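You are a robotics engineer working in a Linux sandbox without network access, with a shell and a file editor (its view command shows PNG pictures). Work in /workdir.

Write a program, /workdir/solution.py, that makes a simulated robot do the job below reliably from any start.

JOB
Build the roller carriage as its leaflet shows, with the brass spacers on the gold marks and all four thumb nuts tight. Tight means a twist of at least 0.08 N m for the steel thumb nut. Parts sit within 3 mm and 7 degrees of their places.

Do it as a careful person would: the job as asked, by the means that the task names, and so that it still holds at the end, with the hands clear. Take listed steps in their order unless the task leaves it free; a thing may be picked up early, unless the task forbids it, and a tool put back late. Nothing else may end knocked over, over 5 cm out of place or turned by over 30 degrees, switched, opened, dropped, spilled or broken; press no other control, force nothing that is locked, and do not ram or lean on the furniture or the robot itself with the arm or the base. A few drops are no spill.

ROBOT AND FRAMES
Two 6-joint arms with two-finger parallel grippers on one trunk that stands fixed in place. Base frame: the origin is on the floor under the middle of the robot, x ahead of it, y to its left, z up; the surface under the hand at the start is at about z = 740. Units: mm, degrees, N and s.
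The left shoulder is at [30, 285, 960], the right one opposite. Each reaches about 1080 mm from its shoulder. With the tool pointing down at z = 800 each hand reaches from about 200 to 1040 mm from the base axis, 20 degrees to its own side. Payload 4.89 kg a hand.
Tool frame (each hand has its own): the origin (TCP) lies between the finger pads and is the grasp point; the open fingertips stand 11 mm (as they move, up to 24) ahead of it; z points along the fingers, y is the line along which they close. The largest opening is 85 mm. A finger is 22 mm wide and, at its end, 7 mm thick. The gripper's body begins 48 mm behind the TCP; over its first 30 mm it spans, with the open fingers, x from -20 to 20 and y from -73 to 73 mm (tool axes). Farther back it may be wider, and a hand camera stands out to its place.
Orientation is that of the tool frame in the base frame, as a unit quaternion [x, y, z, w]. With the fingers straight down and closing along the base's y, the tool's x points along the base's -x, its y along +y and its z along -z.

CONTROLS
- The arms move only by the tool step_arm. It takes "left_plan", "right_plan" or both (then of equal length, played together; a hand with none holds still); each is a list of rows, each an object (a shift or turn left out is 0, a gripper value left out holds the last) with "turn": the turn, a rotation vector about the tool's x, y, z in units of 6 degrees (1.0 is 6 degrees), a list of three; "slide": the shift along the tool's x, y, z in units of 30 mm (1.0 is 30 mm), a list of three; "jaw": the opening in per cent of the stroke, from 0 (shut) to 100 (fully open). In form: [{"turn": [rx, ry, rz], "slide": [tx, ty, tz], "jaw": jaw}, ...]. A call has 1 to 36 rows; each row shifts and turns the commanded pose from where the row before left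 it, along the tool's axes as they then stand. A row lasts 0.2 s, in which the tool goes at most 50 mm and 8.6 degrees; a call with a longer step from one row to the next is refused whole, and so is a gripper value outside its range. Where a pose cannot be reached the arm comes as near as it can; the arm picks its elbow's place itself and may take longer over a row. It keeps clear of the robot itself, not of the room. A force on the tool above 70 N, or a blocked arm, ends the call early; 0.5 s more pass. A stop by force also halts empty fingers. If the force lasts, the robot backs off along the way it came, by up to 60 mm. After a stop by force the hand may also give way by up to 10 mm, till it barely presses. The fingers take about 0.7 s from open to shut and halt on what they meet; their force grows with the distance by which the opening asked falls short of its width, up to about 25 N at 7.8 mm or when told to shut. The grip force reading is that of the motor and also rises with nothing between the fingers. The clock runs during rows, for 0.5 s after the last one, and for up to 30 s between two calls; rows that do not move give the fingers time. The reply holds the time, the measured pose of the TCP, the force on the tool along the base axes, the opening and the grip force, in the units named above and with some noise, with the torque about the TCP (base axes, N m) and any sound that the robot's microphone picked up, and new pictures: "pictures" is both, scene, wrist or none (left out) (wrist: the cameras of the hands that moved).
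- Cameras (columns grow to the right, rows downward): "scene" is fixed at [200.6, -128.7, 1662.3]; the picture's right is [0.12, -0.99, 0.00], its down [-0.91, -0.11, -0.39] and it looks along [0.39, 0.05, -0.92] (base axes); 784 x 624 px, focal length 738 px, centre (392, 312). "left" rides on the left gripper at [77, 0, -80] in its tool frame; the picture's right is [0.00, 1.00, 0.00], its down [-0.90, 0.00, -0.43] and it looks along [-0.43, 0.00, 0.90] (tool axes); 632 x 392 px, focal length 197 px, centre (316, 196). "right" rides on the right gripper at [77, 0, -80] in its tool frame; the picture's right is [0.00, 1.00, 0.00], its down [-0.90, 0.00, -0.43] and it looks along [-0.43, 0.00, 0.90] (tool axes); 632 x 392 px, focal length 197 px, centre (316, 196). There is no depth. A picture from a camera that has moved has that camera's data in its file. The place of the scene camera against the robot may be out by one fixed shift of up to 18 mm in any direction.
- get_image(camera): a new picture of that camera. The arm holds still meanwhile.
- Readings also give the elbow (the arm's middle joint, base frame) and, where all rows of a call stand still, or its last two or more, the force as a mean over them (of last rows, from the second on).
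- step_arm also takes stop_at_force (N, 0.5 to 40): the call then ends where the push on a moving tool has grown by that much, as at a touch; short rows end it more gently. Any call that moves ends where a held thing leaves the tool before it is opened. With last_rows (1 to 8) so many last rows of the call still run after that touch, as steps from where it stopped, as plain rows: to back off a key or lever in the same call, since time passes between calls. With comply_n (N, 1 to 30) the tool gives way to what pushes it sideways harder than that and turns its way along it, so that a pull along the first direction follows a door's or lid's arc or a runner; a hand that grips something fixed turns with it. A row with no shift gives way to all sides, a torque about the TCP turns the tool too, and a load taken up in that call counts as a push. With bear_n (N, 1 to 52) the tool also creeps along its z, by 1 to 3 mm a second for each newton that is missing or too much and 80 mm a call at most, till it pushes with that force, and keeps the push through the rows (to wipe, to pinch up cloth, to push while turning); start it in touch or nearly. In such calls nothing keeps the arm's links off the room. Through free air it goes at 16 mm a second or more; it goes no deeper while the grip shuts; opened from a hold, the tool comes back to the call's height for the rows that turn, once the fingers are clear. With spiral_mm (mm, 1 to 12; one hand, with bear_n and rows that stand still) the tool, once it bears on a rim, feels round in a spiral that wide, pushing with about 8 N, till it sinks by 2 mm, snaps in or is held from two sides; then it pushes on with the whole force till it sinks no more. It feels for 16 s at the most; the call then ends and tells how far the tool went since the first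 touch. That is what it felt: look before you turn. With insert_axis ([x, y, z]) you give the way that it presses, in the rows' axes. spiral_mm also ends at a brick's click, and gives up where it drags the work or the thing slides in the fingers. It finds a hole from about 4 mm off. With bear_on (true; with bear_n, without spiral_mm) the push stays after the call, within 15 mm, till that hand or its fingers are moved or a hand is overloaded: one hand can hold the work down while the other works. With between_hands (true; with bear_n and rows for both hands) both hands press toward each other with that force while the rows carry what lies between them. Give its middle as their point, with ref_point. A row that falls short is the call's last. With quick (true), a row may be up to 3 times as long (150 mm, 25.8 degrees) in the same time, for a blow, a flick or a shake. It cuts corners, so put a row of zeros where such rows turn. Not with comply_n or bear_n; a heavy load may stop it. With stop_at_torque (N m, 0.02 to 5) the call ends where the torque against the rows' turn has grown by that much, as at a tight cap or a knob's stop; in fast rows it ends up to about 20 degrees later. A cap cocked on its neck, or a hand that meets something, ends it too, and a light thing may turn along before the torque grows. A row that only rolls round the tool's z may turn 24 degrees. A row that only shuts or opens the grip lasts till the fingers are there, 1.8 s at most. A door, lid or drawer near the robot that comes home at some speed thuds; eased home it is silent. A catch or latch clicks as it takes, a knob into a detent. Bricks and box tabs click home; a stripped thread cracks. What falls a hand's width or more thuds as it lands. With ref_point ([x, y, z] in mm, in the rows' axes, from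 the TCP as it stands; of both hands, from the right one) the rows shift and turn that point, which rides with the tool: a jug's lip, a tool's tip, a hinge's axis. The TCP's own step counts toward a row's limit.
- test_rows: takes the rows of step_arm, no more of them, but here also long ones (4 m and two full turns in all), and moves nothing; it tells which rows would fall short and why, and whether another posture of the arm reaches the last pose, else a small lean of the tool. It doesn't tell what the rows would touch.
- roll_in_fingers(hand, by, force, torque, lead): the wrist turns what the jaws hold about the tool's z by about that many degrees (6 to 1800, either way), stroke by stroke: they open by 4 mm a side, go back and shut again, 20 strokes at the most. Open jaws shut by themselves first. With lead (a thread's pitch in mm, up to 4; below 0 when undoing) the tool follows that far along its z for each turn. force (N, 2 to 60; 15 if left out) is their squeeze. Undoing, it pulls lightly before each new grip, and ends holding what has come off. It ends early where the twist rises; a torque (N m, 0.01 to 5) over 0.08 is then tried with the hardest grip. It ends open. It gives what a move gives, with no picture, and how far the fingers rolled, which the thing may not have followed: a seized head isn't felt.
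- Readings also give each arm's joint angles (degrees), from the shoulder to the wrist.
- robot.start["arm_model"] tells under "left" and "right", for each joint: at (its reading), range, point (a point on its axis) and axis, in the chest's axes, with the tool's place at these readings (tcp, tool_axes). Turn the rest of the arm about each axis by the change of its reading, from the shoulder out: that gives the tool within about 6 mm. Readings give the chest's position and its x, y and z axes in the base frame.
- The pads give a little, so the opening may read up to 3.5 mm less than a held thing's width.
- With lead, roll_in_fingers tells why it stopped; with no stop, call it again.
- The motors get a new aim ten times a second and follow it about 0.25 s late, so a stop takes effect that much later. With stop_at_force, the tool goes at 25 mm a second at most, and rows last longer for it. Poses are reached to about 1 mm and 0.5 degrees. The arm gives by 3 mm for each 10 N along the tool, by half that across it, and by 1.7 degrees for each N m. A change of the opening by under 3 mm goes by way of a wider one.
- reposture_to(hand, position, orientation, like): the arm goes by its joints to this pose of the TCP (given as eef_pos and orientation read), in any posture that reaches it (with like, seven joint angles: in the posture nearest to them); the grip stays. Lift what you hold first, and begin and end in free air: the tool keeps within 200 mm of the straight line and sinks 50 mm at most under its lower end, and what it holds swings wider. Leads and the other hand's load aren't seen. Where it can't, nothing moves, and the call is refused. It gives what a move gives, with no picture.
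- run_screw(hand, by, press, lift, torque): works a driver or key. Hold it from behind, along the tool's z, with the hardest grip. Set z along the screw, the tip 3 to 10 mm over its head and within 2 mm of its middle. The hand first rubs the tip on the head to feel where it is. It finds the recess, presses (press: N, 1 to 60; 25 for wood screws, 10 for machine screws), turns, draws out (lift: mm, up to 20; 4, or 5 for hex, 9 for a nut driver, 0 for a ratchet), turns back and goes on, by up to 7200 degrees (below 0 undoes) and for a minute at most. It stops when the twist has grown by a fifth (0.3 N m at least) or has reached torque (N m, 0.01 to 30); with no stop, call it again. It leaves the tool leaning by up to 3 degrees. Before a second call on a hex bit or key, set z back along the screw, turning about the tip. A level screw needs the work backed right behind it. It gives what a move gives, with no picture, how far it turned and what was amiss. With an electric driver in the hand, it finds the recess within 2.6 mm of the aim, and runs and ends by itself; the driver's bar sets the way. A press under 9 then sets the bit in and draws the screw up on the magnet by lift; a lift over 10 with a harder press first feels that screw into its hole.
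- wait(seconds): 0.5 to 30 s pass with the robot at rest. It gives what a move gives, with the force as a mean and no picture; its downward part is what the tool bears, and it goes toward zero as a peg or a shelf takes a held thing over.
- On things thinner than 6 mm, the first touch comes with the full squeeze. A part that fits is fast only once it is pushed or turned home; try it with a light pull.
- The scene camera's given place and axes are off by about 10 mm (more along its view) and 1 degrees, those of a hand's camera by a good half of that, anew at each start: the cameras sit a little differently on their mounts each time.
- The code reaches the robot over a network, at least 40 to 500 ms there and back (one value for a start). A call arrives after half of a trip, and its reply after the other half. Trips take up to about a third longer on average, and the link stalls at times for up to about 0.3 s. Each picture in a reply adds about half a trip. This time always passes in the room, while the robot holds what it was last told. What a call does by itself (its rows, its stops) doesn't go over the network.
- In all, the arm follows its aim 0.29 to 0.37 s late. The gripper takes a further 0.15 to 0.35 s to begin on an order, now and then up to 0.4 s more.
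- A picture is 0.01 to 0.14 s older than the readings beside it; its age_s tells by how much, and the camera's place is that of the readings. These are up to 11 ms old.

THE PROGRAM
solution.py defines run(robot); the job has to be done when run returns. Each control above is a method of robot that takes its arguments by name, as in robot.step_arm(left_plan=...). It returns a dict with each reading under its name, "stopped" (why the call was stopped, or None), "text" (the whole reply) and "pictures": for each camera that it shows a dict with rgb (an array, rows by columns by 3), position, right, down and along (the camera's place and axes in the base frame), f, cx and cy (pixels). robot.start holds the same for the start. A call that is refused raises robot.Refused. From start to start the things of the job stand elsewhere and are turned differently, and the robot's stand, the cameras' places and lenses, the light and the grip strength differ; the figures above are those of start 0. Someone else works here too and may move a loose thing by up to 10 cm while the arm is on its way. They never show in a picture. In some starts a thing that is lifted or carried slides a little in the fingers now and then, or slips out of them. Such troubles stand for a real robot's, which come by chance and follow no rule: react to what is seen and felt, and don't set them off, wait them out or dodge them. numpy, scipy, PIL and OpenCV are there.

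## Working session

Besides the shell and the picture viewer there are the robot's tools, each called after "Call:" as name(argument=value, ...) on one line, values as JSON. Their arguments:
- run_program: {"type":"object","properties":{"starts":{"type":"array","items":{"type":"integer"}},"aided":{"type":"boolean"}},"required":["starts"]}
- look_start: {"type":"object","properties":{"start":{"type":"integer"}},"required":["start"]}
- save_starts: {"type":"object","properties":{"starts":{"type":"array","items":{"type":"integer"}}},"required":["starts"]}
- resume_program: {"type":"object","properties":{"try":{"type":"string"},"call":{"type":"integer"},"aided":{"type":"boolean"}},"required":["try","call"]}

Start 0 reads:
time_s: 0.0
left_eef_pos: [531.1, 179.4, 1042.9]
left_orientation: [0.0, 1.0, 0.0, 0.0]
left_wrist_force: [-0.4, 0.2, 0.1]
left_moment: [-0.01, -0.03, 0.0]
left_gripper_width: 85.1
left_finger_force: 0.0
left_joint angles: [12.4, 4.4, 0.0, 100.3, 104.6, 90.0, 12.4]
left_elbow: [88.8, 406.5, 1384.1]
right_eef_pos: [610.2, -291.8, 1021.5]
right_orientation: [0.0, 1.0, 0.0, 0.0]
right_wrist_force: [-0.8, -0.4, 0.3]
right_moment: [-0.01, -0.01, -0.02]
right_gripper_width: 85.4
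right_finger_force: 0.1
right_joint angles: [-0.6, 10.0, 0.0, 97.0, 107.1, 90.0, -0.6]
right_elbow: [137.3, -412.5, 1378.5]
chest position: [-0.1, -0.0, 959.9]
chest axes: [[1.0, 0.0, 0.0], [0.0, 1.0, 0.0], [0.0, 0.0, 1.0]]
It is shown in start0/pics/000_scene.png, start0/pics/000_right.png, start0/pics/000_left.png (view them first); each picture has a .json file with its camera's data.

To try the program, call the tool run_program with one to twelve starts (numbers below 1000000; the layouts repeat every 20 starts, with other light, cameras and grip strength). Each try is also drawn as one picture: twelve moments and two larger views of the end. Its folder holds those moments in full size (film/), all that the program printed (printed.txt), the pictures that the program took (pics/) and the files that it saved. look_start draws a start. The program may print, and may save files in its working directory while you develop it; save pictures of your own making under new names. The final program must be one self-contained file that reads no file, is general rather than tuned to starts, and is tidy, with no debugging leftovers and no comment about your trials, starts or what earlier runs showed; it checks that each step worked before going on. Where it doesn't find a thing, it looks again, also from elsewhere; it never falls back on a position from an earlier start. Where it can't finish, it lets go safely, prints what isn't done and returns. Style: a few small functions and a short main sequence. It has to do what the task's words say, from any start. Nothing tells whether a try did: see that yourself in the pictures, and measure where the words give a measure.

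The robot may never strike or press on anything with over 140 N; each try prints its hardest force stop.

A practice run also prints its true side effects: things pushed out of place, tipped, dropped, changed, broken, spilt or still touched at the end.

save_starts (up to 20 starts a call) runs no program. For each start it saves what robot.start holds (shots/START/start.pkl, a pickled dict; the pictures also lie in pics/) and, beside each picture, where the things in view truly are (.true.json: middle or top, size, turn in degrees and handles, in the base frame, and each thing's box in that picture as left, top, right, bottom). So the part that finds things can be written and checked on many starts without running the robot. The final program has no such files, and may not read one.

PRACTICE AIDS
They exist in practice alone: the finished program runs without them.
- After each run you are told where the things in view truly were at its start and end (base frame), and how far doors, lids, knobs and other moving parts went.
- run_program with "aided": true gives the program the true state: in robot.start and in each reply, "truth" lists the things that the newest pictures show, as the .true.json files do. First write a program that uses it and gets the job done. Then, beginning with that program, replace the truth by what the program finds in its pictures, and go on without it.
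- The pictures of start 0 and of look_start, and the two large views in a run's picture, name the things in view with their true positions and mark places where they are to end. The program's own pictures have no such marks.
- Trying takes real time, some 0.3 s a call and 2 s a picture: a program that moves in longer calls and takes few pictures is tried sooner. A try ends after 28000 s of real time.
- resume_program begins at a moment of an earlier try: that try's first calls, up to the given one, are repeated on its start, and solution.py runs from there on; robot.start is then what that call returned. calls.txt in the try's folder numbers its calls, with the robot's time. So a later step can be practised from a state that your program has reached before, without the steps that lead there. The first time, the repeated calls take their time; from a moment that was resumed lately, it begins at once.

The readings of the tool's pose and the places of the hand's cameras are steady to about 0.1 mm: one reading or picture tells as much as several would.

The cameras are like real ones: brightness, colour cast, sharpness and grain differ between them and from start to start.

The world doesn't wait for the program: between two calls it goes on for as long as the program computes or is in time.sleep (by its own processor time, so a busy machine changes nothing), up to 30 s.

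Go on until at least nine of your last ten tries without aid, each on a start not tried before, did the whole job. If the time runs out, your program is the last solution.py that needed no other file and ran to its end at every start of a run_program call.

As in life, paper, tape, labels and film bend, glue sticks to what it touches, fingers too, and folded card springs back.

```bash
cd /workdir; ls -laR . | head -50; cat start0/pics/*.json; nproc; free -g
```

```text
.:
total 16
drwxr-xr-x  4 agent agent 4096 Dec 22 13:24 .
drwxr-xr-x 22 root  root  4096 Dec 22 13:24 ..
drwxr-xr-x  2 agent agent 4096 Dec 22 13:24 pics
drwxr-xr-x  3 agent agent 4096 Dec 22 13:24 start0

./pics:
total 8
drwxr-xr-x 2 agent agent 4096 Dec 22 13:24 .
drwxr-xr-x 4 agent agent 4096 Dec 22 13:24 ..

./start0:
total 12
drwxr-xr-x 3 agent agent 4096 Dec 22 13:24 .
drwxr-xr-x 4 agent agent 4096 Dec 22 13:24 ..
drwxr-xr-x 2 agent agent 4096 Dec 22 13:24 pics

./start0/pics:
total 1400
drwxr-xr-x 2 agent agent   4096 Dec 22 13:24 .
drwxr-xr-x 3 agent agent   4096 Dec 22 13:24 ..
-rw-r--r-- 1 agent agent    192 Jan  1  1970 000_left.json
-rw-r--r-- 1 agent agent 362557 Jan  1  1970 000_left.png
-rw-r--r-- 1 agent agent    195 Jan  1  1970 000_right.json
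-rw-r--r-- 1 agent agent 363822 Jan  1  1970 000_right.png
-rw-r--r-- 1 agent agent    197 Jan  1  1970 000_scene.json
-rw-r--r-- 1 agent agent 682001 Jan  1  1970 000_scene.png
{"position": [455.0, 178.2, 1123.3], "right": [-0.001, 1.0, 0.0011], "down": [0.9028, 0.0003, 0.4301], "along": [0.4301, 0.0014, -0.9028], "f": 196.6, "cx": 316.0, "cy": 196.0, "age_s": 0.035}{"position": [534.0, -291.7, 1101.7], "right": [-0.0008, 1.0, 0.0019], "down": [0.9027, -0.0001, 0.4303], "along": [0.4303, 0.0021, -0.9027], "f": 196.6, "cx": 316.0, "cy": 196.0, "age_s": 0.044}{"position": [200.6, -128.7, 1662.3], "right": [0.1214, -0.9926, 0.0], "down": [-0.9126, -0.1116, -0.3933], "along": [0.3904, 0.0477, -0.9194], "f": 738.0, "cx": 392.0, "cy": 312.0, "age_s": 0.098}2
               total        used        free      shared  buff/cache   available
Mem:               3           0           3           0           0           3
Swap:              0           0           0
```

View /workdir/start0/pics/000_scene.png

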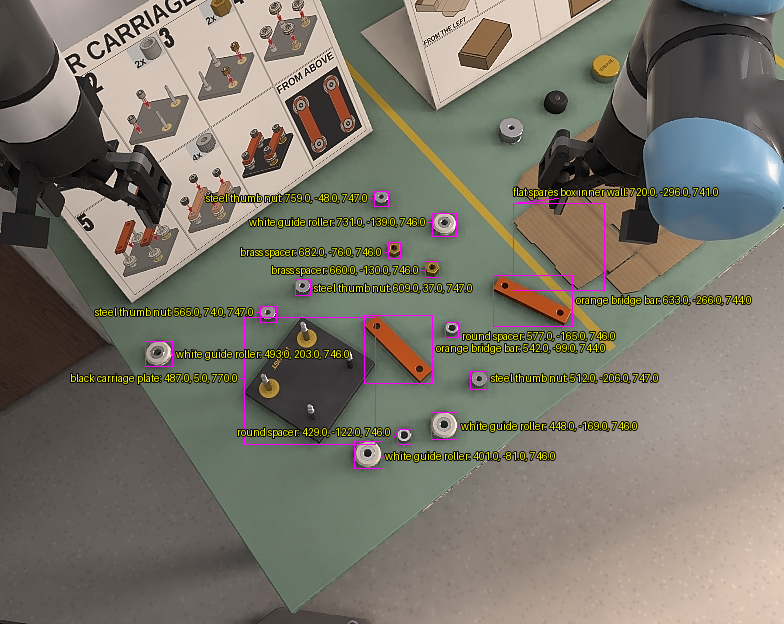

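View /workdir/start0/pics/000_right.png

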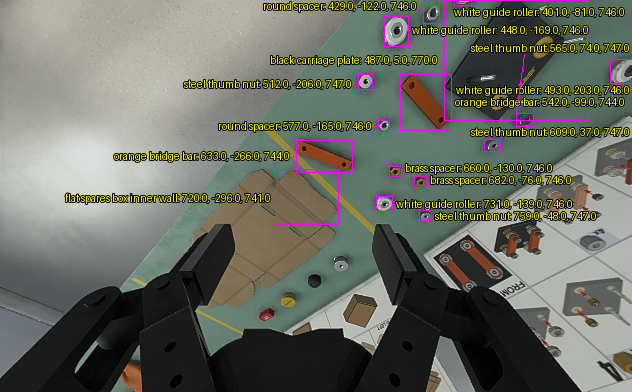

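View /workdir/start0/pics/000_left.png

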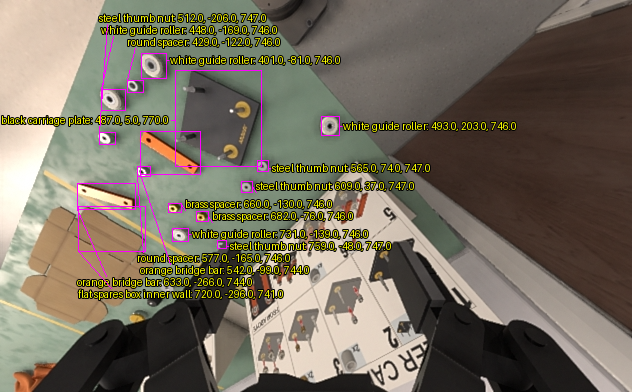

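Call:
save_starts(starts=[0,1,2,3,4,5,6,7,8,9,10,11,12,13,14,15,16,17,18,19])

```text
shots/0: start.pkl, pics/000_scene.true.json, pics/000_right.true.json, pics/000_left.true.json
shots/1: start.pkl, pics/000_scene.true.json, pics/000_right.true.json, pics/000_left.true.json
shots/2: start.pkl, pics/000_scene.true.json, pics/000_right.true.json, pics/000_left.true.json
shots/3: start.pkl, pics/000_scene.true.json, pics/000_right.true.json, pics/000_left.true.json
shots/4: start.pkl, pics/000_scene.true.json, pics/000_right.true.json, pics/000_left.true.json
shots/5: start.pkl, pics/000_scene.true.json, pics/000_right.true.json, pics/000_left.true.json
shots/6: start.pkl, pics/000_scene.true.json, pics/000_right.true.json, pics/000_left.true.json
shots/7: start.pkl, pics/000_scene.true.json, pics/000_right.true.json, pics/000_left.true.json
shots/8: start.pkl, pics/000_scene.true.json, pics/000_right.true.json, pics/000_left.true.json
shots/9: start.pkl, pics/000_scene.true.json, pics/000_right.true.json, pics/000_left.true.json
shots/10: start.pkl, pics/000_scene.true.json, pics/000_right.true.json, pics/000_left.true.json
shots/11: start.pkl, pics/000_scene.true.json, pics/000_right.true.json, pics/000_left.true.json
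shots/12: start.pkl, pics/000_scene.true.json, pics/000_right.true.json, pics/000_left.true.json
shots/13: start.pkl, pics/000_scene.true.json, pics/000_right.true.json, pics/000_left.true.json
shots/14: start.pkl, pics/000_scene.true.json, pics/000_right.true.json, pics/000_left.true.json
shots/15: start.pkl, pics/000_scene.true.json, pics/000_right.true.json, pics/000_left.true.json
shots/16: start.pkl, pics/000_scene.true.json, pics/000_right.true.json, pics/000_left.true.json
shots/17: start.pkl, pics/000_scene.true.json, pics/000_right.true.json, pics/000_left.true.json
shots/18: start.pkl, pics/000_scene.true.json, pics/000_right.true.json, pics/000_left.true.json
shots/19: start.pkl, pics/000_scene.true.json, pics/000_right.true.json, pics/000_left.true.json
```

Call:
look_start(start=1)

```text
time_s: 0.0
left_eef_pos: [649.8, 310.2, 1003.1]
left_orientation: [0.0, 1.0, 0.0, 0.0]
left_wrist_force: [-0.2, -0.5, 0.7]
left_moment: [-0.01, 0.0, -0.03]
left_gripper_width: 85.2
left_finger_force: 0.0
left_joint angles: [-2.4, 15.4, 0.0, 93.1, 108.5, 90.0, -2.4]
left_elbow: [175.1, 416.3, 1368.6]
right_eef_pos: [668.9, -323.3, 1037.0]
right_orientation: [0.0, 1.0, 0.0, 0.0]
right_wrist_force: [-0.6, -0.5, -0.6]
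right_moment: [0.01, 0.03, -0.04]
right_gripper_width: 85.1
right_finger_force: 0.0
right_joint angles: [-3.5, 16.4, 0.0, 86.7, 103.1, 90.0, -3.5]
right_elbow: [181.5, -416.4, 1368.0]
chest position: [-0.0, 0.3, 960.1]
chest axes: [[1.0, 0.0, 0.0], [0.0, 1.0, 0.0], [0.0, 0.0, 1.0]]
pictures: runs/002_start1/pics/000_scene.png, runs/002_start1/pics/000_right.png, runs/002_start1/pics/000_left.png
```

```bash
cd /workdir; ls shots/0 shots/0/pics; cat shots/0/pics/000_scene.true.json; python3 -c "
import pickle
s=pickle.load(open('shots/0/start.pkl','rb'))
for k,v in s.items():
    if k!='pictures': print(k,v)
print({k:{a:(b.shape if a=='rgb' else b) for a,b in v.items()} for k,v in s['pictures'].items()})
"; python3 -c "import cv2,scipy,numpy,sys;print(cv2.__version__,scipy.__version__,numpy.__version__,sys.version)"; pip list 2>/dev/null
```

```text
shots/0:
pics
start.pkl

shots/0/pics:
000_left.json
000_left.png
000_left.true.json
000_right.json
000_right.png
000_right.true.json
000_scene.json
000_scene.png
000_scene.true.json
{"time_s": 0.0, "things": [{"name": "black carriage plate", "centre": [487.0, 5.0, 770.0], "size": [116.0, 124.0, 60.0], "yaw": 64.0, "tilt": 0, "foot_top_z": [740.0, 800.0], "box": [244, 317, 375, 444]}, {"name": "round spacer", "centre": [577.0, -165.0, 746.0], "size": [16.0, 16.0, 12.0], "yaw": -1.0, "tilt": 0, "foot_top_z": [740.0, 752.0], "box": [445, 322, 458, 337]}, {"name": "white guide roller", "centre": [401.0, -81.0, 746.0], "size": [32.0, 32.0, 12.0], "yaw": 119.0, "tilt": 0, "foot_top_z": [740.0, 752.0], "box": [354, 441, 381, 468]}, {"name": "round spacer", "centre": [429.0, -122.0, 746.0], "size": [16.0, 16.0, 12.0], "yaw": -29.0, "tilt": 0, "foot_top_z": [740.0, 752.0], "box": [397, 429, 411, 444]}, {"name": "white guide roller",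 "centre": [493.0, 203.0, 746.0], "size": [32.0, 32.0, 12.0], "yaw": 46.0, "tilt": 0, "foot_top_z": [740.0, 752.0], "box": [145, 341, 172, 366]}, {"name": "brass spacer", "centre": [660.0, -130.0, 746.0], "size": [17.0, 20.0, 12.0], "yaw": -65.0, "tilt": 0, "foot_top_z": [740.0, 752.0], "box": [425, 261, 439, 277]}, {"name": "white guide roller", "centre": [448.0, -169.0, 746.0], "size": [32.0, 32.0, 12.0], "yaw": -48.0, "tilt": 0, "foot_top_z": [740.0, 752.0], "box": [431, 412, 457, 439]}, {"name": "brass spacer", "centre": [682.0, -76.0, 746.0], "size": [17.0, 20.0, 12.0], "yaw": -21.0, "tilt": 0, "foot_top_z": [740.0, 752.0], "box": [388, 242, 400, 258]}, {"name": "white guide roller", "centre": [731.0, -139.0, 746.0], "size": [32.0, 32.0, 12.0], "yaw": 89.0, "tilt": 0, "foot_top_z": [740.0, 752.0], "box": [432, 213, 456, 236]}, {"name": "orange bridge bar", "centre": [542.0, -99.0, 744.0], "size": [22.0, 104.0, 9.0], "yaw": 141.0, "tilt": 0, "foot_top_z": [740.0, 749.0], "box": [364, 315, 432, 383]}, {"name": "orange bridge bar", "centre": [633.0, -266.0, 744.0], "size": [22.0, 104.0, 9.0], "yaw": -22.0, "tilt": 0, "foot_top_z": [740.0, 749.0], "box": [493, 275, 572, 326]}, {"name": "steel thumb nut", "centre": [759.0, -48.0, 747.0], "size": [20.0, 20.0, 14.0], "yaw": -65.0, "tilt": 0, "foot_top_z": [740.0, 754.0], "box": [374, 191, 388, 206]}, {"name": "steel thumb nut", "centre": [609.0, 37.0, 747.0], "size": [20.0, 20.0, 14.0], "yaw": -168.0, "tilt": 0, "foot_top_z": [740.0, 754.0], "box": [295, 279, 310, 295]}, {"name": "steel thumb nut", "centre": [565.0, 74.0, 747.0], "size": [20.0, 20.0, 14.0], "yaw": -83.0, "tilt": 0, "foot_top_z": [740.0, 754.0], "box": [260, 306, 276, 322]}, {"name": "steel thumb nut", "centre": [512.0, -206.0, 747.0], "size": [20.0, 20.0,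 14.0], "yaw": -30.0, "tilt": 0, "foot_top_z": [740.0, 754.0], "box": [470, 371, 487, 389]}, {"name": "flat spares box inner wall", "centre": [720.0, -296.0, 741.0], "handles": [[710.0, -285.0, 741.0]], "moves": "turns", "axis": [0.71, 0.71, 0.0], "pivot": [737.0, -312.0, 741.0], "now": 0.0, "shut_open": [90.0, 0.0], "box": [513, 203, 604, 290]}]}stopped None
text time_s: 0.0
left_eef_pos: [531.1, 179.4, 1042.9]
left_orientation: [0.0, 1.0, 0.0, 0.0]
left_wrist_force: [-0.4, 0.2, 0.1]
left_moment: [-0.01, -0.03, 0.0]
left_gripper_width: 85.1
left_finger_force: 0.0
left_joint angles: [12.4, 4.4, 0.0, 100.3, 104.6, 90.0, 12.4]
left_elbow: [88.8, 406.5, 1384.1]
right_eef_pos: [610.2, -291.8, 1021.5]
right_orientation: [0.0, 1.0, 0.0, 0.0]
right_wrist_force: [-0.8, -0.4, 0.3]
right_moment: [-0.01, -0.01, -0.02]
right_gripper_width: 85.4
right_finger_force: 0.1
right_joint angles: [-0.6, 10.0, 0.0, 97.0, 107.1, 90.0, -0.6]
right_elbow: [137.3, -412.5, 1378.5]
chest position: [-0.1, -0.0, 959.9]
chest axes: [[1.0, 0.0, 0.0], [0.0, 1.0, 0.0], [0.0, 0.0, 1.0]]
time_s 0.0
left_eef_pos [531.1, 179.4, 1042.9]
left_orientation [0.0, 1.0, 0.0, 0.0]
left_wrist_force [-0.4, 0.2, 0.1]
left_moment [-0.01, -0.03, 0.0]
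left_gripper_width 85.1
left_finger_force 0.0
left_joint angles [12.4, 4.4, 0.0, 100.3, 104.6, 90.0, 12.4]
left_elbow [88.8, 406.5, 1384.1]
right_eef_pos [610.2, -291.8, 1021.5]
right_orientation [0.0, 1.0, 0.0, 0.0]
right_wrist_force [-0.8, -0.4, 0.3]
right_moment [-0.01, -0.01, -0.02]
right_gripper_width 85.4
right_finger_force 0.1
right_joint angles [-0.6, 10.0, 0.0, 97.0, 107.1, 90.0, -0.6]
right_elbow [137.3, -412.5, 1378.5]
chest position [-0.1, -0.0, 959.9]
chest axes [[1.0, 0.0, 0.0], [0.0, 1.0, 0.0], [0.0, 0.0, 1.0]]
arm_model {'left': {'at': [12.39, 4.37, 0.0, 100.26, 104.64, 89.98, 12.4], 'range': [[-170.0, 170.0], [-95.0, 112.0], [0.0, 0.0], [2.0, 164.0], [-66.0, 273.0], [-170.0, 170.0], [-175.0, 175.0]], 'point': [[60.0, 420.0, 0.0], [30.4, 285.2, 0.0], [30.4, 285.2, 0.0], [90.2, 406.2, 423.8], [460.6, 324.8, 324.7], [433.4, 200.8, 324.7], [531.0, 179.3, 224.8]], 'axis': [[0.0, 0.0, -1.0], [0.2145, 0.9767, 0.0], [0.0, 0.0, 0.0], [0.2145, 0.9767, 0.0], [-0.2145, -0.9767, 0.0], [0.9767, -0.2145, 0.0001], [0.0, 0.0004, 1.0]], 'slides': [False, False, False, False, False, False, False], 'tcp': [531.0, 179.3, 82.7], 'tool_axes': [[-1.0, -0.0003, 0.0], [-0.0003, 1.0, -0.0004], [0.0, -0.0004, -1.0]]}, 'right': {'at': [-0.61, 10.03, 0.0, 97.04, 107.08, 89.99, -0.61], 'range': [[-170.0, 170.0], [-95.0, 112.0], [0.0, 0.0], [2.0, 164.0], [-66.0, 273.0], [-170.0, 170.0], [-175.0, 175.0]], 'point': [[60.0, -420.0, 0.0], [61.5, -282.0, 0.0], [61.5, -282.0, 0.0], [134.1, -413.8, 418.5], [508.8, -417.8, 303.5], [510.2, -290.8, 303.5], [610.2, -291.9, 203.5]], 'axis': [[0.0, 0.0, 1.0], [0.0107, 0.9999, 0.0], [0.0, 0.0, 0.0], [0.0107, 0.9999, 0.0], [-0.0107, -0.9999, 0.0], [-0.9999, 0.0107, -0.0002], [0.0002, 0.0001, -1.0]], 'slides': [False, False, False, False, False, False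, False], 'tcp': [610.2, -291.8, 61.4], 'tool_axes': [[-1.0, 0.0, -0.0002], [0.0, 1.0, 0.0001], [0.0002, 0.0001, -1.0]]}}
{'scene': {'position': array([ 200.6, -128.7, 1662.3]), 'right': array([ 0.1214, -0.9926,  0.    ]), 'down': array([-0.9126, -0.1116, -0.3933]), 'along': array([ 0.3904,  0.0477, -0.9194]), 'f': 738.0, 'cx': 392.0, 'cy': 312.0, 'age_s': 0.098, 'rgb': (624, 784, 3)}, 'right': {'position': array([ 534. , -291.7, 1101.7]), 'right': array([-8.0e-04,  1.0e+00,  1.9e-03]), 'down': array([ 9.027e-01, -1.000e-04,  4.303e-01]), 'along': array([ 0.4303,  0.0021, -0.9027]), 'f': 196.6, 'cx': 316.0, 'cy': 196.0, 'age_s': 0.044, 'rgb': (392, 632, 3)}, 'left': {'position': array([ 455. ,  178.2, 1123.3]), 'right': array([-0.001 ,  1.    ,  0.0011]), 'down': array([9.028e-01, 3.000e-04, 4.301e-01]), 'along': array([ 0.4301,  0.0014, -0.9028]), 'f': 196.6, 'cx': 316.0, 'cy': 196.0, 'age_s': 0.035, 'rgb': (392, 632, 3)}}
4.12.0 1.16.1 2.3.5 3.13.15 (main, Aug  5 2026, 12:25:43) [GCC 15.3.0]
```

View /workdir/runs/002_start1/pics/000_scene.png

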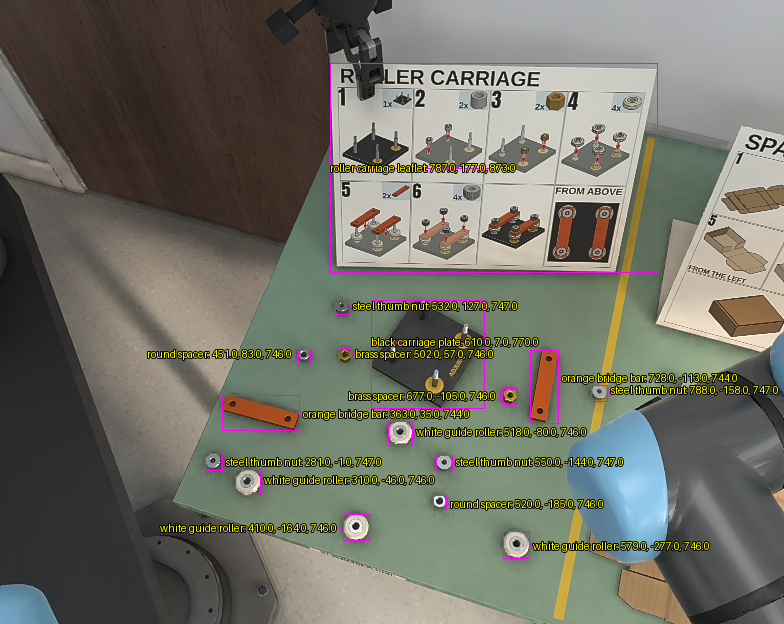

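```bash
cd /workdir; mkdir -p dev v; cat > dev/look.py <<'E'
import pickle,cv2,numpy as np,json
S=[pickle.load(open(f'shots/{i}/start.pkl','rb')) for i in range(20)]
im=S[1]['pictures']['scene']['rgb'][55:280,320:665]
cv2.imwrite('v/leaf.png',cv2.resize(im,None,fx=4.5,fy=4.5,interpolation=cv2.INTER_CUBIC)[...,::-1])
for k in range(5):
    ims=[S[k*4+j]['pictures']['scene']['rgb'] for j in range(4)]
    cv2.imwrite(f'v/sc{k}.png',np.vstack([np.hstack(ims[:2]),np.hstack(ims[2:])])[...,::-1])
for i in range(20):
    T={}
    for c in ['scene','left','right']:
        for t in json.load(open(f'shots/{i}/pics/000_{c}.true.json'))['things']:
            T[(t['name'],tuple(t['centre']))]=t
    print(i,S[i]['pictures']['scene']['position'],S[i]['pictures']['scene']['f'],S[i]['pictures']['left']['f'],S[i]['pictures']['left']['rgb'].shape,S[i]['chest position'],S[i]['left_eef_pos'],S[i]['right_eef_pos'])
    print('   ',[(k[0][:14],[int(x) for x in k[1]]) + ((t.get('size'),t.get('yaw')) if 'plate' in k[0] or 'leaf' in k[0] else ()) for k,t in sorted(T.items())])
E
python3 dev/look.py
```

```text
0 [ 200.6 -128.7 1662.3] 738.0 196.6 (392, 632, 3) [-0.1, -0.0, 959.9] [531.1, 179.4, 1042.9] [610.2, -291.8, 1021.5]
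    [('black carriage', [487, 5, 770], [116.0, 124.0, 60.0], 64.0), ('brass spacer', [660, -130, 746]), ('brass spacer', [682, -76, 746]), ('flat spares bo', [720, -296, 741]), ('orange bridge ', [542, -99, 744]), ('orange bridge ', [633, -266, 744]), ('round spacer', [429, -122, 746]), ('round spacer', [577, -165, 746]), ('steel thumb nu', [512, -206, 747]), ('steel thumb nu', [565, 74, 747]), ('steel thumb nu', [609, 37, 747]), ('steel thumb nu', [759, -48, 747]), ('white guide ro', [401, -81, 746]), ('white guide ro', [448, -169, 746]), ('white guide ro', [493, 203, 746]), ('white guide ro', [731, -139, 746])]
1 [ 374.5 -344.5 1707.9] 734.3 196.6 (392, 632, 3) [-0.0, 0.3, 960.1] [649.8, 310.2, 1003.1] [668.9, -323.3, 1037.0]
    [('black carriage', [610, 7, 770], [116.0, 124.0, 60.0], -60.0), ('brass spacer', [502, 57, 746]), ('brass spacer', [677, -105, 746]), ('orange bridge ', [363, 35, 744]), ('orange bridge ', [728, -113, 744]), ('roller carriag', [787, 177, 873], [420.0, 193.0, 265.0], -29.0), ('round spacer', [451, 83, 746]), ('round spacer', [520, -185, 746]), ('steel thumb nu', [281, -1, 747]), ('steel thumb nu', [532, 127, 747]), ('steel thumb nu', [550, -144, 747]), ('steel thumb nu', [788, -158, 747]), ('white guide ro', [310, -46, 746]), ('white guide ro', [410, -164, 746]), ('white guide ro', [518, -80, 746]), ('white guide ro', [579, -277, 746])]
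2 [ 281.2  121.7 1682.6] 735.2 196.6 (392, 632, 3) [-0.1, -0.1, 960.0] [570.8, 298.9, 1049.9] [551.9, -97.1, 1023.8]
    [('black carriage', [630, 73, 770], [116.0, 124.0, 60.0], -142.0), ('brass spacer', [711, -35, 746]), ('brass spacer', [752, -156, 746]), ('orange bridge ', [558, 145, 744]), ('orange bridge ', [774, 34, 744]), ('roller carriag', [902, 270, 873], [420.0, 193.0, 265.0], -39.0), ('round spacer', [494, 89, 746]), ('round spacer', [517, -57, 746]), ('steel thumb nu', [494, 169, 747]), ('steel thumb nu', [538, -25, 747]), ('steel thumb nu', [685, 167, 747]), ('steel thumb nu', [740, 205, 747]), ('white guide ro', [537, -106, 746]), ('white guide ro', [659, -120, 746]), ('white guide ro', [721, 129, 746]), ('white guide ro', [823, -76, 746])]
3 [ 287.6   11.2 1671.9] 778.4 196.6 (392, 632, 3) [0.1, 0.2, 959.9] [568.9, 265.8, 1028.0] [640.9, -208.9, 990.2]
    [('black carriage', [564, 65, 770], [116.0, 124.0, 60.0], -53.0), ('brass spacer', [635, -15, 746]), ('brass spacer', [642, 154, 746]), ('flat spares bo', [685, -190, 741]), ('orange bridge ', [426, -1, 744]), ('orange bridge ', [498, -141, 744]), ('round spacer', [488, 304, 746]), ('round spacer', [490, -51, 746]), ('steel thumb nu', [348, 66, 747]), ('steel thumb nu', [521, 231, 747]), ('steel thumb nu', [542, -198, 747]), ('steel thumb nu', [674, -45, 747]), ('white guide ro', [310, 39, 746]), ('white guide ro', [451, 130, 746]), ('white guide ro', [618, -106, 746]), ('white guide ro', [703, 85, 746])]
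4 [ 418.  -141.  1718.9] 726.7 196.6 (392, 632, 3) [-0.1, -0.1, 960.0] [594.2, 211.5, 1021.6] [702.9, -264.0, 978.2]
    [('black carriage', [690, -38, 770], [116.0, 124.0, 60.0], 146.0), ('brass spacer', [428, -67, 746]), ('brass spacer', [666, -259, 746]), ('flat spares bo', [756, -261, 741]), ('orange bridge ', [478, 137, 744]), ('orange bridge ', [893, -117, 744]), ('round spacer', [487, 61, 746]), ('round spacer', [720, -184, 746]), ('steel thumb nu', [468, -6, 747]), ('steel thumb nu', [513, 21, 747]), ('steel thumb nu', [583, 240, 747]), ('steel thumb nu', [625, 122, 747]), ('white guide ro', [393, 39, 746]), ('white guide ro', [535, -127, 746]), ('white guide ro', [596, 66, 746]), ('white guide ro', [616, -213, 746])]
5 [ 126.5   -6.1 2015.3] 857.2 196.6 (392, 632, 3) [0.1, 0.0, 960.2] [613.8, 302.6, 1065.1] [527.4, -190.0, 1030.9]
    [('black carriage', [755, -6, 770], [116.0, 124.0, 60.0], 80.0), ('brass spacer', [541, 30, 746]), ('brass spacer', [622, -242, 746]), ('orange bridge ', [555, -141, 744]), ('orange bridge ', [723, -211, 744]), ('roller carriag', [903, 189, 873], [420.0, 193.0, 265.0], -50.0), ('round spacer', [389, -16, 746]), ('round spacer', [478, 10, 746]), ('steel thumb nu', [615, 292, 747]), ('steel thumb nu', [631, 207, 747]), ('steel thumb nu', [707, 122, 747]), ('steel thumb nu', [911, -143, 747]), ('white guide ro', [487, 108, 746]), ('white guide ro', [556, -54, 746]), ('white guide ro', [584, 86, 746]), ('white guide ro', [676, -107, 746])]
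6 [ 450.8 -247.7 1725.2] 746.6 196.6 (392, 632, 3) [0.2, 0.1, 960.1] [625.1, 180.8, 978.3] [534.3, -388.3, 1049.9]
    [('black carriage', [632, -19, 770], [116.0, 124.0, 60.0], -27.0), ('brass spacer', [575, 91, 746]), ('brass spacer', [595, -228, 746]), ('orange bridge ', [317, -46, 744]), ('orange bridge ', [489, -215, 744]), ('roller carriag', [799, 166, 873], [420.0, 193.0, 265.0], -45.0), ('round spacer', [362, 90, 746]), ('round spacer', [551, -94, 746]), ('steel thumb nu', [387, -139, 747]), ('steel thumb nu', [489, -120, 747]), ('steel thumb nu', [535, -172, 747]), ('steel thumb nu', [836, -117, 747]), ('white guide ro', [473, 136, 746]), ('white guide ro', [493, 43, 746]), ('white guide ro', [645, -269, 746]), ('white guide ro', [700, -182, 746])]
7 [ -70.2  198.3 1300.3] 704.9 196.6 (392, 632, 3) [0.1, 0.2, 960.2] [616.1, 230.4, 1010.0] [520.3, -208.4, 1036.7]
    [('black carriage', [628, 17, 770], [116.0, 124.0, 60.0], -35.0), ('brass spacer', [467, -59, 746]), ('brass spacer', [808, -194, 746]), ('orange bridge ', [405, 18, 744]), ('orange bridge ', [700, -284, 744]), ('roller carriag', [873, 164, 873], [420.0, 193.0, 265.0], -42.0), ('round spacer', [487, -119, 746]), ('round spacer', [582, 210, 746]), ('steel thumb nu', [537, 130, 747]), ('steel thumb nu', [677, 158, 747]), ('steel thumb nu', [738, -150, 747]), ('steel thumb nu', [797, -20, 747]), ('white guide ro', [377, -83, 746]), ('white guide ro', [519, -80, 746]), ('white guide ro', [532, -147, 746]), ('white guide ro', [742, -68, 746])]
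8 [ 268.2 -134.3 2046.7] 840.8 196.6 (392, 632, 3) [0.1, -0.1, 960.1] [644.7, 481.3, 1007.3] [641.0, -82.8, 999.4]
    [('black carriage', [565, 145, 770], [116.0, 124.0, 60.0], 43.0), ('brass spacer', [526, 369, 746]), ('brass spacer', [582, 393, 746]), ('flat spares bo', [756, -119, 741]), ('orange bridge ', [390, 92, 744]), ('orange bridge ', [572, -3, 744]), ('round spacer', [700, 168, 746]), ('round spacer', [712, 123, 746]), ('steel thumb nu', [458, 248, 747]), ('steel thumb nu', [547, 293, 747]), ('steel thumb nu', [611, -114, 747]), ('steel thumb nu', [702, 31, 747]), ('white guide ro', [396, 222, 746]), ('white guide ro', [617, 306, 746]), ('white guide ro', [651, 259, 746]), ('white guide ro', [827, 129, 746])]
9 [1042.7 -633.1 1401.7] 715.7 196.6 (392, 632, 3) [-0.1, -0.0, 960.0] [700.6, 373.3, 1051.9] [673.4, -332.6, 978.6]
    [('black carriage', [670, -39, 770], [116.0, 124.0, 60.0], -8.0), ('brass spacer', [582, -199, 746]), ('brass spacer', [593, -128, 746]), ('flat spares bo', [725, -364, 741]), ('orange bridge ', [513, 168, 744]), ('orange bridge ', [671, -268, 744]), ('round spacer', [517, -51, 746]), ('round spacer', [554, -83, 746]), ('steel thumb nu', [429, 118, 747]), ('steel thumb nu', [588, 85, 747]), ('steel thumb nu', [693, -178, 747]), ('steel thumb nu', [834, -66, 747]), ('white guide ro', [430, -138, 746]), ('white guide ro', [484, 64, 746]), ('white guide ro', [523, -183, 746]), ('white guide ro', [555, 42, 746])]
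10 [ 266.5  -11.4 1662.4] 726.9 196.6 (392, 632, 3) [0.0, -0.0, 960.0] [625.0, 325.5, 1020.5] [594.4, -156.7, 1067.7]
    [('black carriage', [586, 6, 770], [116.0, 124.0, 60.0], 158.0), ('brass spacer', [270, 59, 746]), ('brass spacer', [797, -67, 746]), ('orange bridge ', [446, 96, 744]), ('orange bridge ', [485, -122, 744]), ('roller carriag', [747, 310, 873], [420.0, 193.0, 265.0], -53.0), ('round spacer', [611, 167, 746]), ('round spacer', [687, 118, 746]), ('steel thumb nu', [403, 141, 747]), ('steel thumb nu', [492, 254, 747]), ('steel thumb nu', [566, 212, 747]), ('steel thumb nu', [664, -66, 747]), ('white guide ro', [388, -19, 746]), ('white guide ro', [540, 150, 746]), ('white guide ro', [704, -36, 746]), ('white guide ro', [735, 34, 746])]
11 [ 418.5  104.5 1686.7] 754.3 196.6 (392, 632, 3) [-0.2, -0.1, 960.0] [553.2, 268.3, 987.0] [544.5, -133.1, 1046.5]
    [('black carriage', [662, 15, 770], [116.0, 124.0, 60.0], -46.0), ('brass spacer', [628, -98, 746]), ('brass spacer', [936, -58, 746]), ('orange bridge ', [455, 10, 744]), ('orange bridge ', [813, -176, 744]), ('roller carriag', [907, 222, 873], [420.0, 193.0, 265.0], -57.0), ('round spacer', [530, 62, 746]), ('round spacer', [619, 184, 746]), ('steel thumb nu', [589, -143, 747]), ('steel thumb nu', [631, 129, 747]), ('steel thumb nu', [736, -46, 747]), ('steel thumb nu', [746, 115, 747]), ('white guide ro', [472, -87, 746]), ('white guide ro', [538, -57, 746]), ('white guide ro', [730, -111, 746]), ('white guide ro', [782, 83, 746])]
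12 [ 349.4  781.7 1052.4] 826.5 196.6 (392, 632, 3) [0.1, -0.2, 960.0] [567.3, 261.8, 1004.3] [526.7, -192.3, 1063.3]
    [('black carriage', [575, -82, 770], [116.0, 124.0, 60.0], -111.0), ('brass spacer', [431, 111, 746]), ('brass spacer', [463, -151, 746]), ('flat spares bo', [450, -369, 741]), ('orange bridge ', [458, -209, 744]), ('orange bridge ', [542, 50, 744]), ('round spacer', [638, 124, 746]), ('round spacer', [702, 102, 746]), ('steel thumb nu', [326, 36, 747]), ('steel thumb nu', [397, -7, 747]), ('steel thumb nu', [509, -281, 747]), ('steel thumb nu', [677, -296, 747]), ('white guide ro', [382, 89, 746]), ('white guide ro', [400, -144, 746]), ('white guide ro', [453, -45, 746]), ('white guide ro', [649, -205, 746])]
13 [  66.9  -96.  1715.8] 747.2 196.6 (392, 632, 3) [0.0, 0.1, 960.0] [529.9, 183.2, 1074.0] [714.7, -234.1, 985.3]
    [('black carriage', [323, 33, 770], [116.0, 124.0, 60.0], -10.0), ('brass spacer', [439, -3, 746]), ('brass spacer', [495, -31, 746]), ('orange bridge ', [247, 191, 744]), ('orange bridge ', [354, -128, 744]), ('roller carriag', [740, -16, 873], [420.0, 193.0, 265.0], -93.0), ('round spacer', [354, 196, 746]), ('round spacer', [370, -88, 746]), ('steel thumb nu', [220, -36, 747]), ('steel thumb nu', [433, 46, 747]), ('steel thumb nu', [444, 150, 747]), ('steel thumb nu', [486, 12, 747]), ('white guide ro', [474, 102, 746]), ('white guide ro', [516, -125, 746]), ('white guide ro', [563, -2, 746]), ('white guide ro', [575, -149, 746])]
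14 [ 865.8 -720.3 1405.7] 780.2 196.6 (392, 632, 3) [-0.1, 0.1, 960.0] [589.4, 151.0, 1012.9] [585.9, -406.2, 1032.9]
    [('black carriage', [567, -50, 770], [116.0, 124.0, 60.0], 127.0), ('brass spacer', [688, -145, 746]), ('brass spacer', [736, -31, 746]), ('orange bridge ', [498, -235, 744]), ('orange bridge ', [580, 110, 744]), ('roller carriag', [800, 150, 873], [420.0, 193.0, 265.0], -48.0), ('round spacer', [425, -138, 746]), ('round spacer', [661, 93, 746]), ('steel thumb nu', [484, -146, 747]), ('steel thumb nu', [514, -181, 747]), ('steel thumb nu', [678, 11, 747]), ('steel thumb nu', [766, -178, 747]), ('white guide ro', [382, -114, 746]), ('white guide ro', [444, 5, 746]), ('white guide ro', [601, -174, 746]), ('white guide ro', [731, -251, 746])]
15 [ 300.6  114.8 1653.9] 726.6 196.6 (392, 632, 3) [-0.1, -0.1, 959.9] [600.1, 329.1, 1048.7] [533.4, -172.0, 1056.8]
    [('black carriage', [446, 59, 770], [116.0, 124.0, 60.0], -50.0), ('brass spacer', [574, 156, 746]), ('brass spacer', [629, -135, 746]), ('orange bridge ', [551, 286, 744]), ('orange bridge ', [841, -44, 744]), ('roller carriag', [818, 279, 873], [420.0, 193.0, 265.0], -51.0), ('round spacer', [581, -77, 746]), ('round spacer', [672, 36, 746]), ('steel thumb nu', [434, 204, 747]), ('steel thumb nu', [609, 54, 747]), ('steel thumb nu', [700, 98, 747]), ('steel thumb nu', [702, -20, 747]), ('white guide ro', [369, 135, 746]), ('white guide ro', [588, 9, 746]), ('white guide ro', [645, -52, 746]), ('white guide ro', [701, -107, 746])]
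16 [ 742.9 -683.9 1350.5] 758.4 196.6 (392, 632, 3) [0.0, 0.0, 960.0] [640.1, 401.1, 1025.0] [540.9, -147.3, 1075.3]
    [('black carriage', [527, 74, 770], [116.0, 124.0, 60.0], -45.0), ('brass spacer', [450, -22, 746]), ('brass spacer', [481, 161, 746]), ('orange bridge ', [378, 81, 744]), ('orange bridge ', [620, -20, 744]), ('roller carriag', [739, 290, 873], [420.0, 193.0, 265.0], -43.0), ('round spacer', [258, 84, 746]), ('round spacer', [646, 58, 746]), ('steel thumb nu', [389, 213, 747]), ('steel thumb nu', [503, -44, 747]), ('steel thumb nu', [521, 198, 747]), ('steel thumb nu', [577, 157, 747]), ('white guide ro', [316, 102, 746]), ('white guide ro', [378, -15, 746]), ('white guide ro', [570, -104, 746]), ('white guide ro', [784, -13, 746])]
17 [ 492.2  -38.5 1706.2] 857.2 196.6 (392, 632, 3) [-0.0, 0.0, 959.9] [555.8, 366.5, 1078.6] [549.0, -113.6, 1020.8]
    [('black carriage', [688, 61, 770], [116.0, 124.0, 60.0], -147.0), ('brass spacer', [546, 215, 746]), ('brass spacer', [808, -50, 746]), ('flat spares bo', [791, -155, 741]), ('orange bridge ', [596, -158, 744]), ('orange bridge ', [607, -46, 744]), ('round spacer', [575, 171, 746]), ('round spacer', [602, 125, 746]), ('steel thumb nu', [461, 71, 747]), ('steel thumb nu', [602, 252, 747]), ('steel thumb nu', [765, 126, 747]), ('steel thumb nu', [830, 40, 747]), ('white guide ro', [469, 186, 746]), ('white guide ro', [589, 367, 746]), ('white guide ro', [708, -110, 746]), ('white guide ro', [754, -37, 746])]
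18 [ 350.9   75.9 1634.8] 703.9 196.6 (392, 632, 3) [-0.0, 0.1, 960.1] [570.5, 260.1, 1075.4] [613.4, -243.7, 1059.2]
    [('black carriage', [643, 32, 770], [116.0, 124.0, 60.0], -51.0), ('brass spacer', [443, -39, 746]), ('brass spacer', [844, -13, 746]), ('flat spares bo', [826, -261, 741]), ('orange bridge ', [478, 22, 744]), ('orange bridge ', [631, -175, 744]), ('round spacer', [743, -96, 746]), ('round spacer', [754, 103, 746]), ('steel thumb nu', [510, 134, 747]), ('steel thumb nu', [610, 147, 747]), ('steel thumb nu', [693, 118, 747]), ('steel thumb nu', [872, -162, 747]), ('white guide ro', [536, 69, 746]), ('white guide ro', [548, -66, 746]), ('white guide ro', [687, -107, 746]), ('white guide ro', [825, -68, 746])]
19 [ 293.2 -309.3 1653.6] 682.7 196.6 (392, 632, 3) [0.1, -0.0, 960.0] [582.7, 145.2, 996.6] [557.0, -353.3, 1018.5]
    [('black carriage', [579, 1, 770], [116.0, 124.0, 60.0], 131.0), ('brass spacer', [698, -134, 746]), ('brass spacer', [768, -113, 746]), ('orange bridge ', [383, -54, 744]), ('orange bridge ', [579, -184, 744]), ('roller carriag', [781, 197, 873], [420.0, 193.0, 265.0], -35.0), ('round spacer', [509, -287, 746]), ('round spacer', [730, -83, 746]), ('steel thumb nu', [451, 57, 747]), ('steel thumb nu', [475, 101, 747]), ('steel thumb nu', [565, -241, 747]), ('steel thumb nu', [629, -142, 747]), ('white guide ro', [316, 12, 746]), ('white guide ro', [361, -108, 746]), ('white guide ro', [472, -123, 746]), ('white guide ro', [666, -65, 746])]
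```

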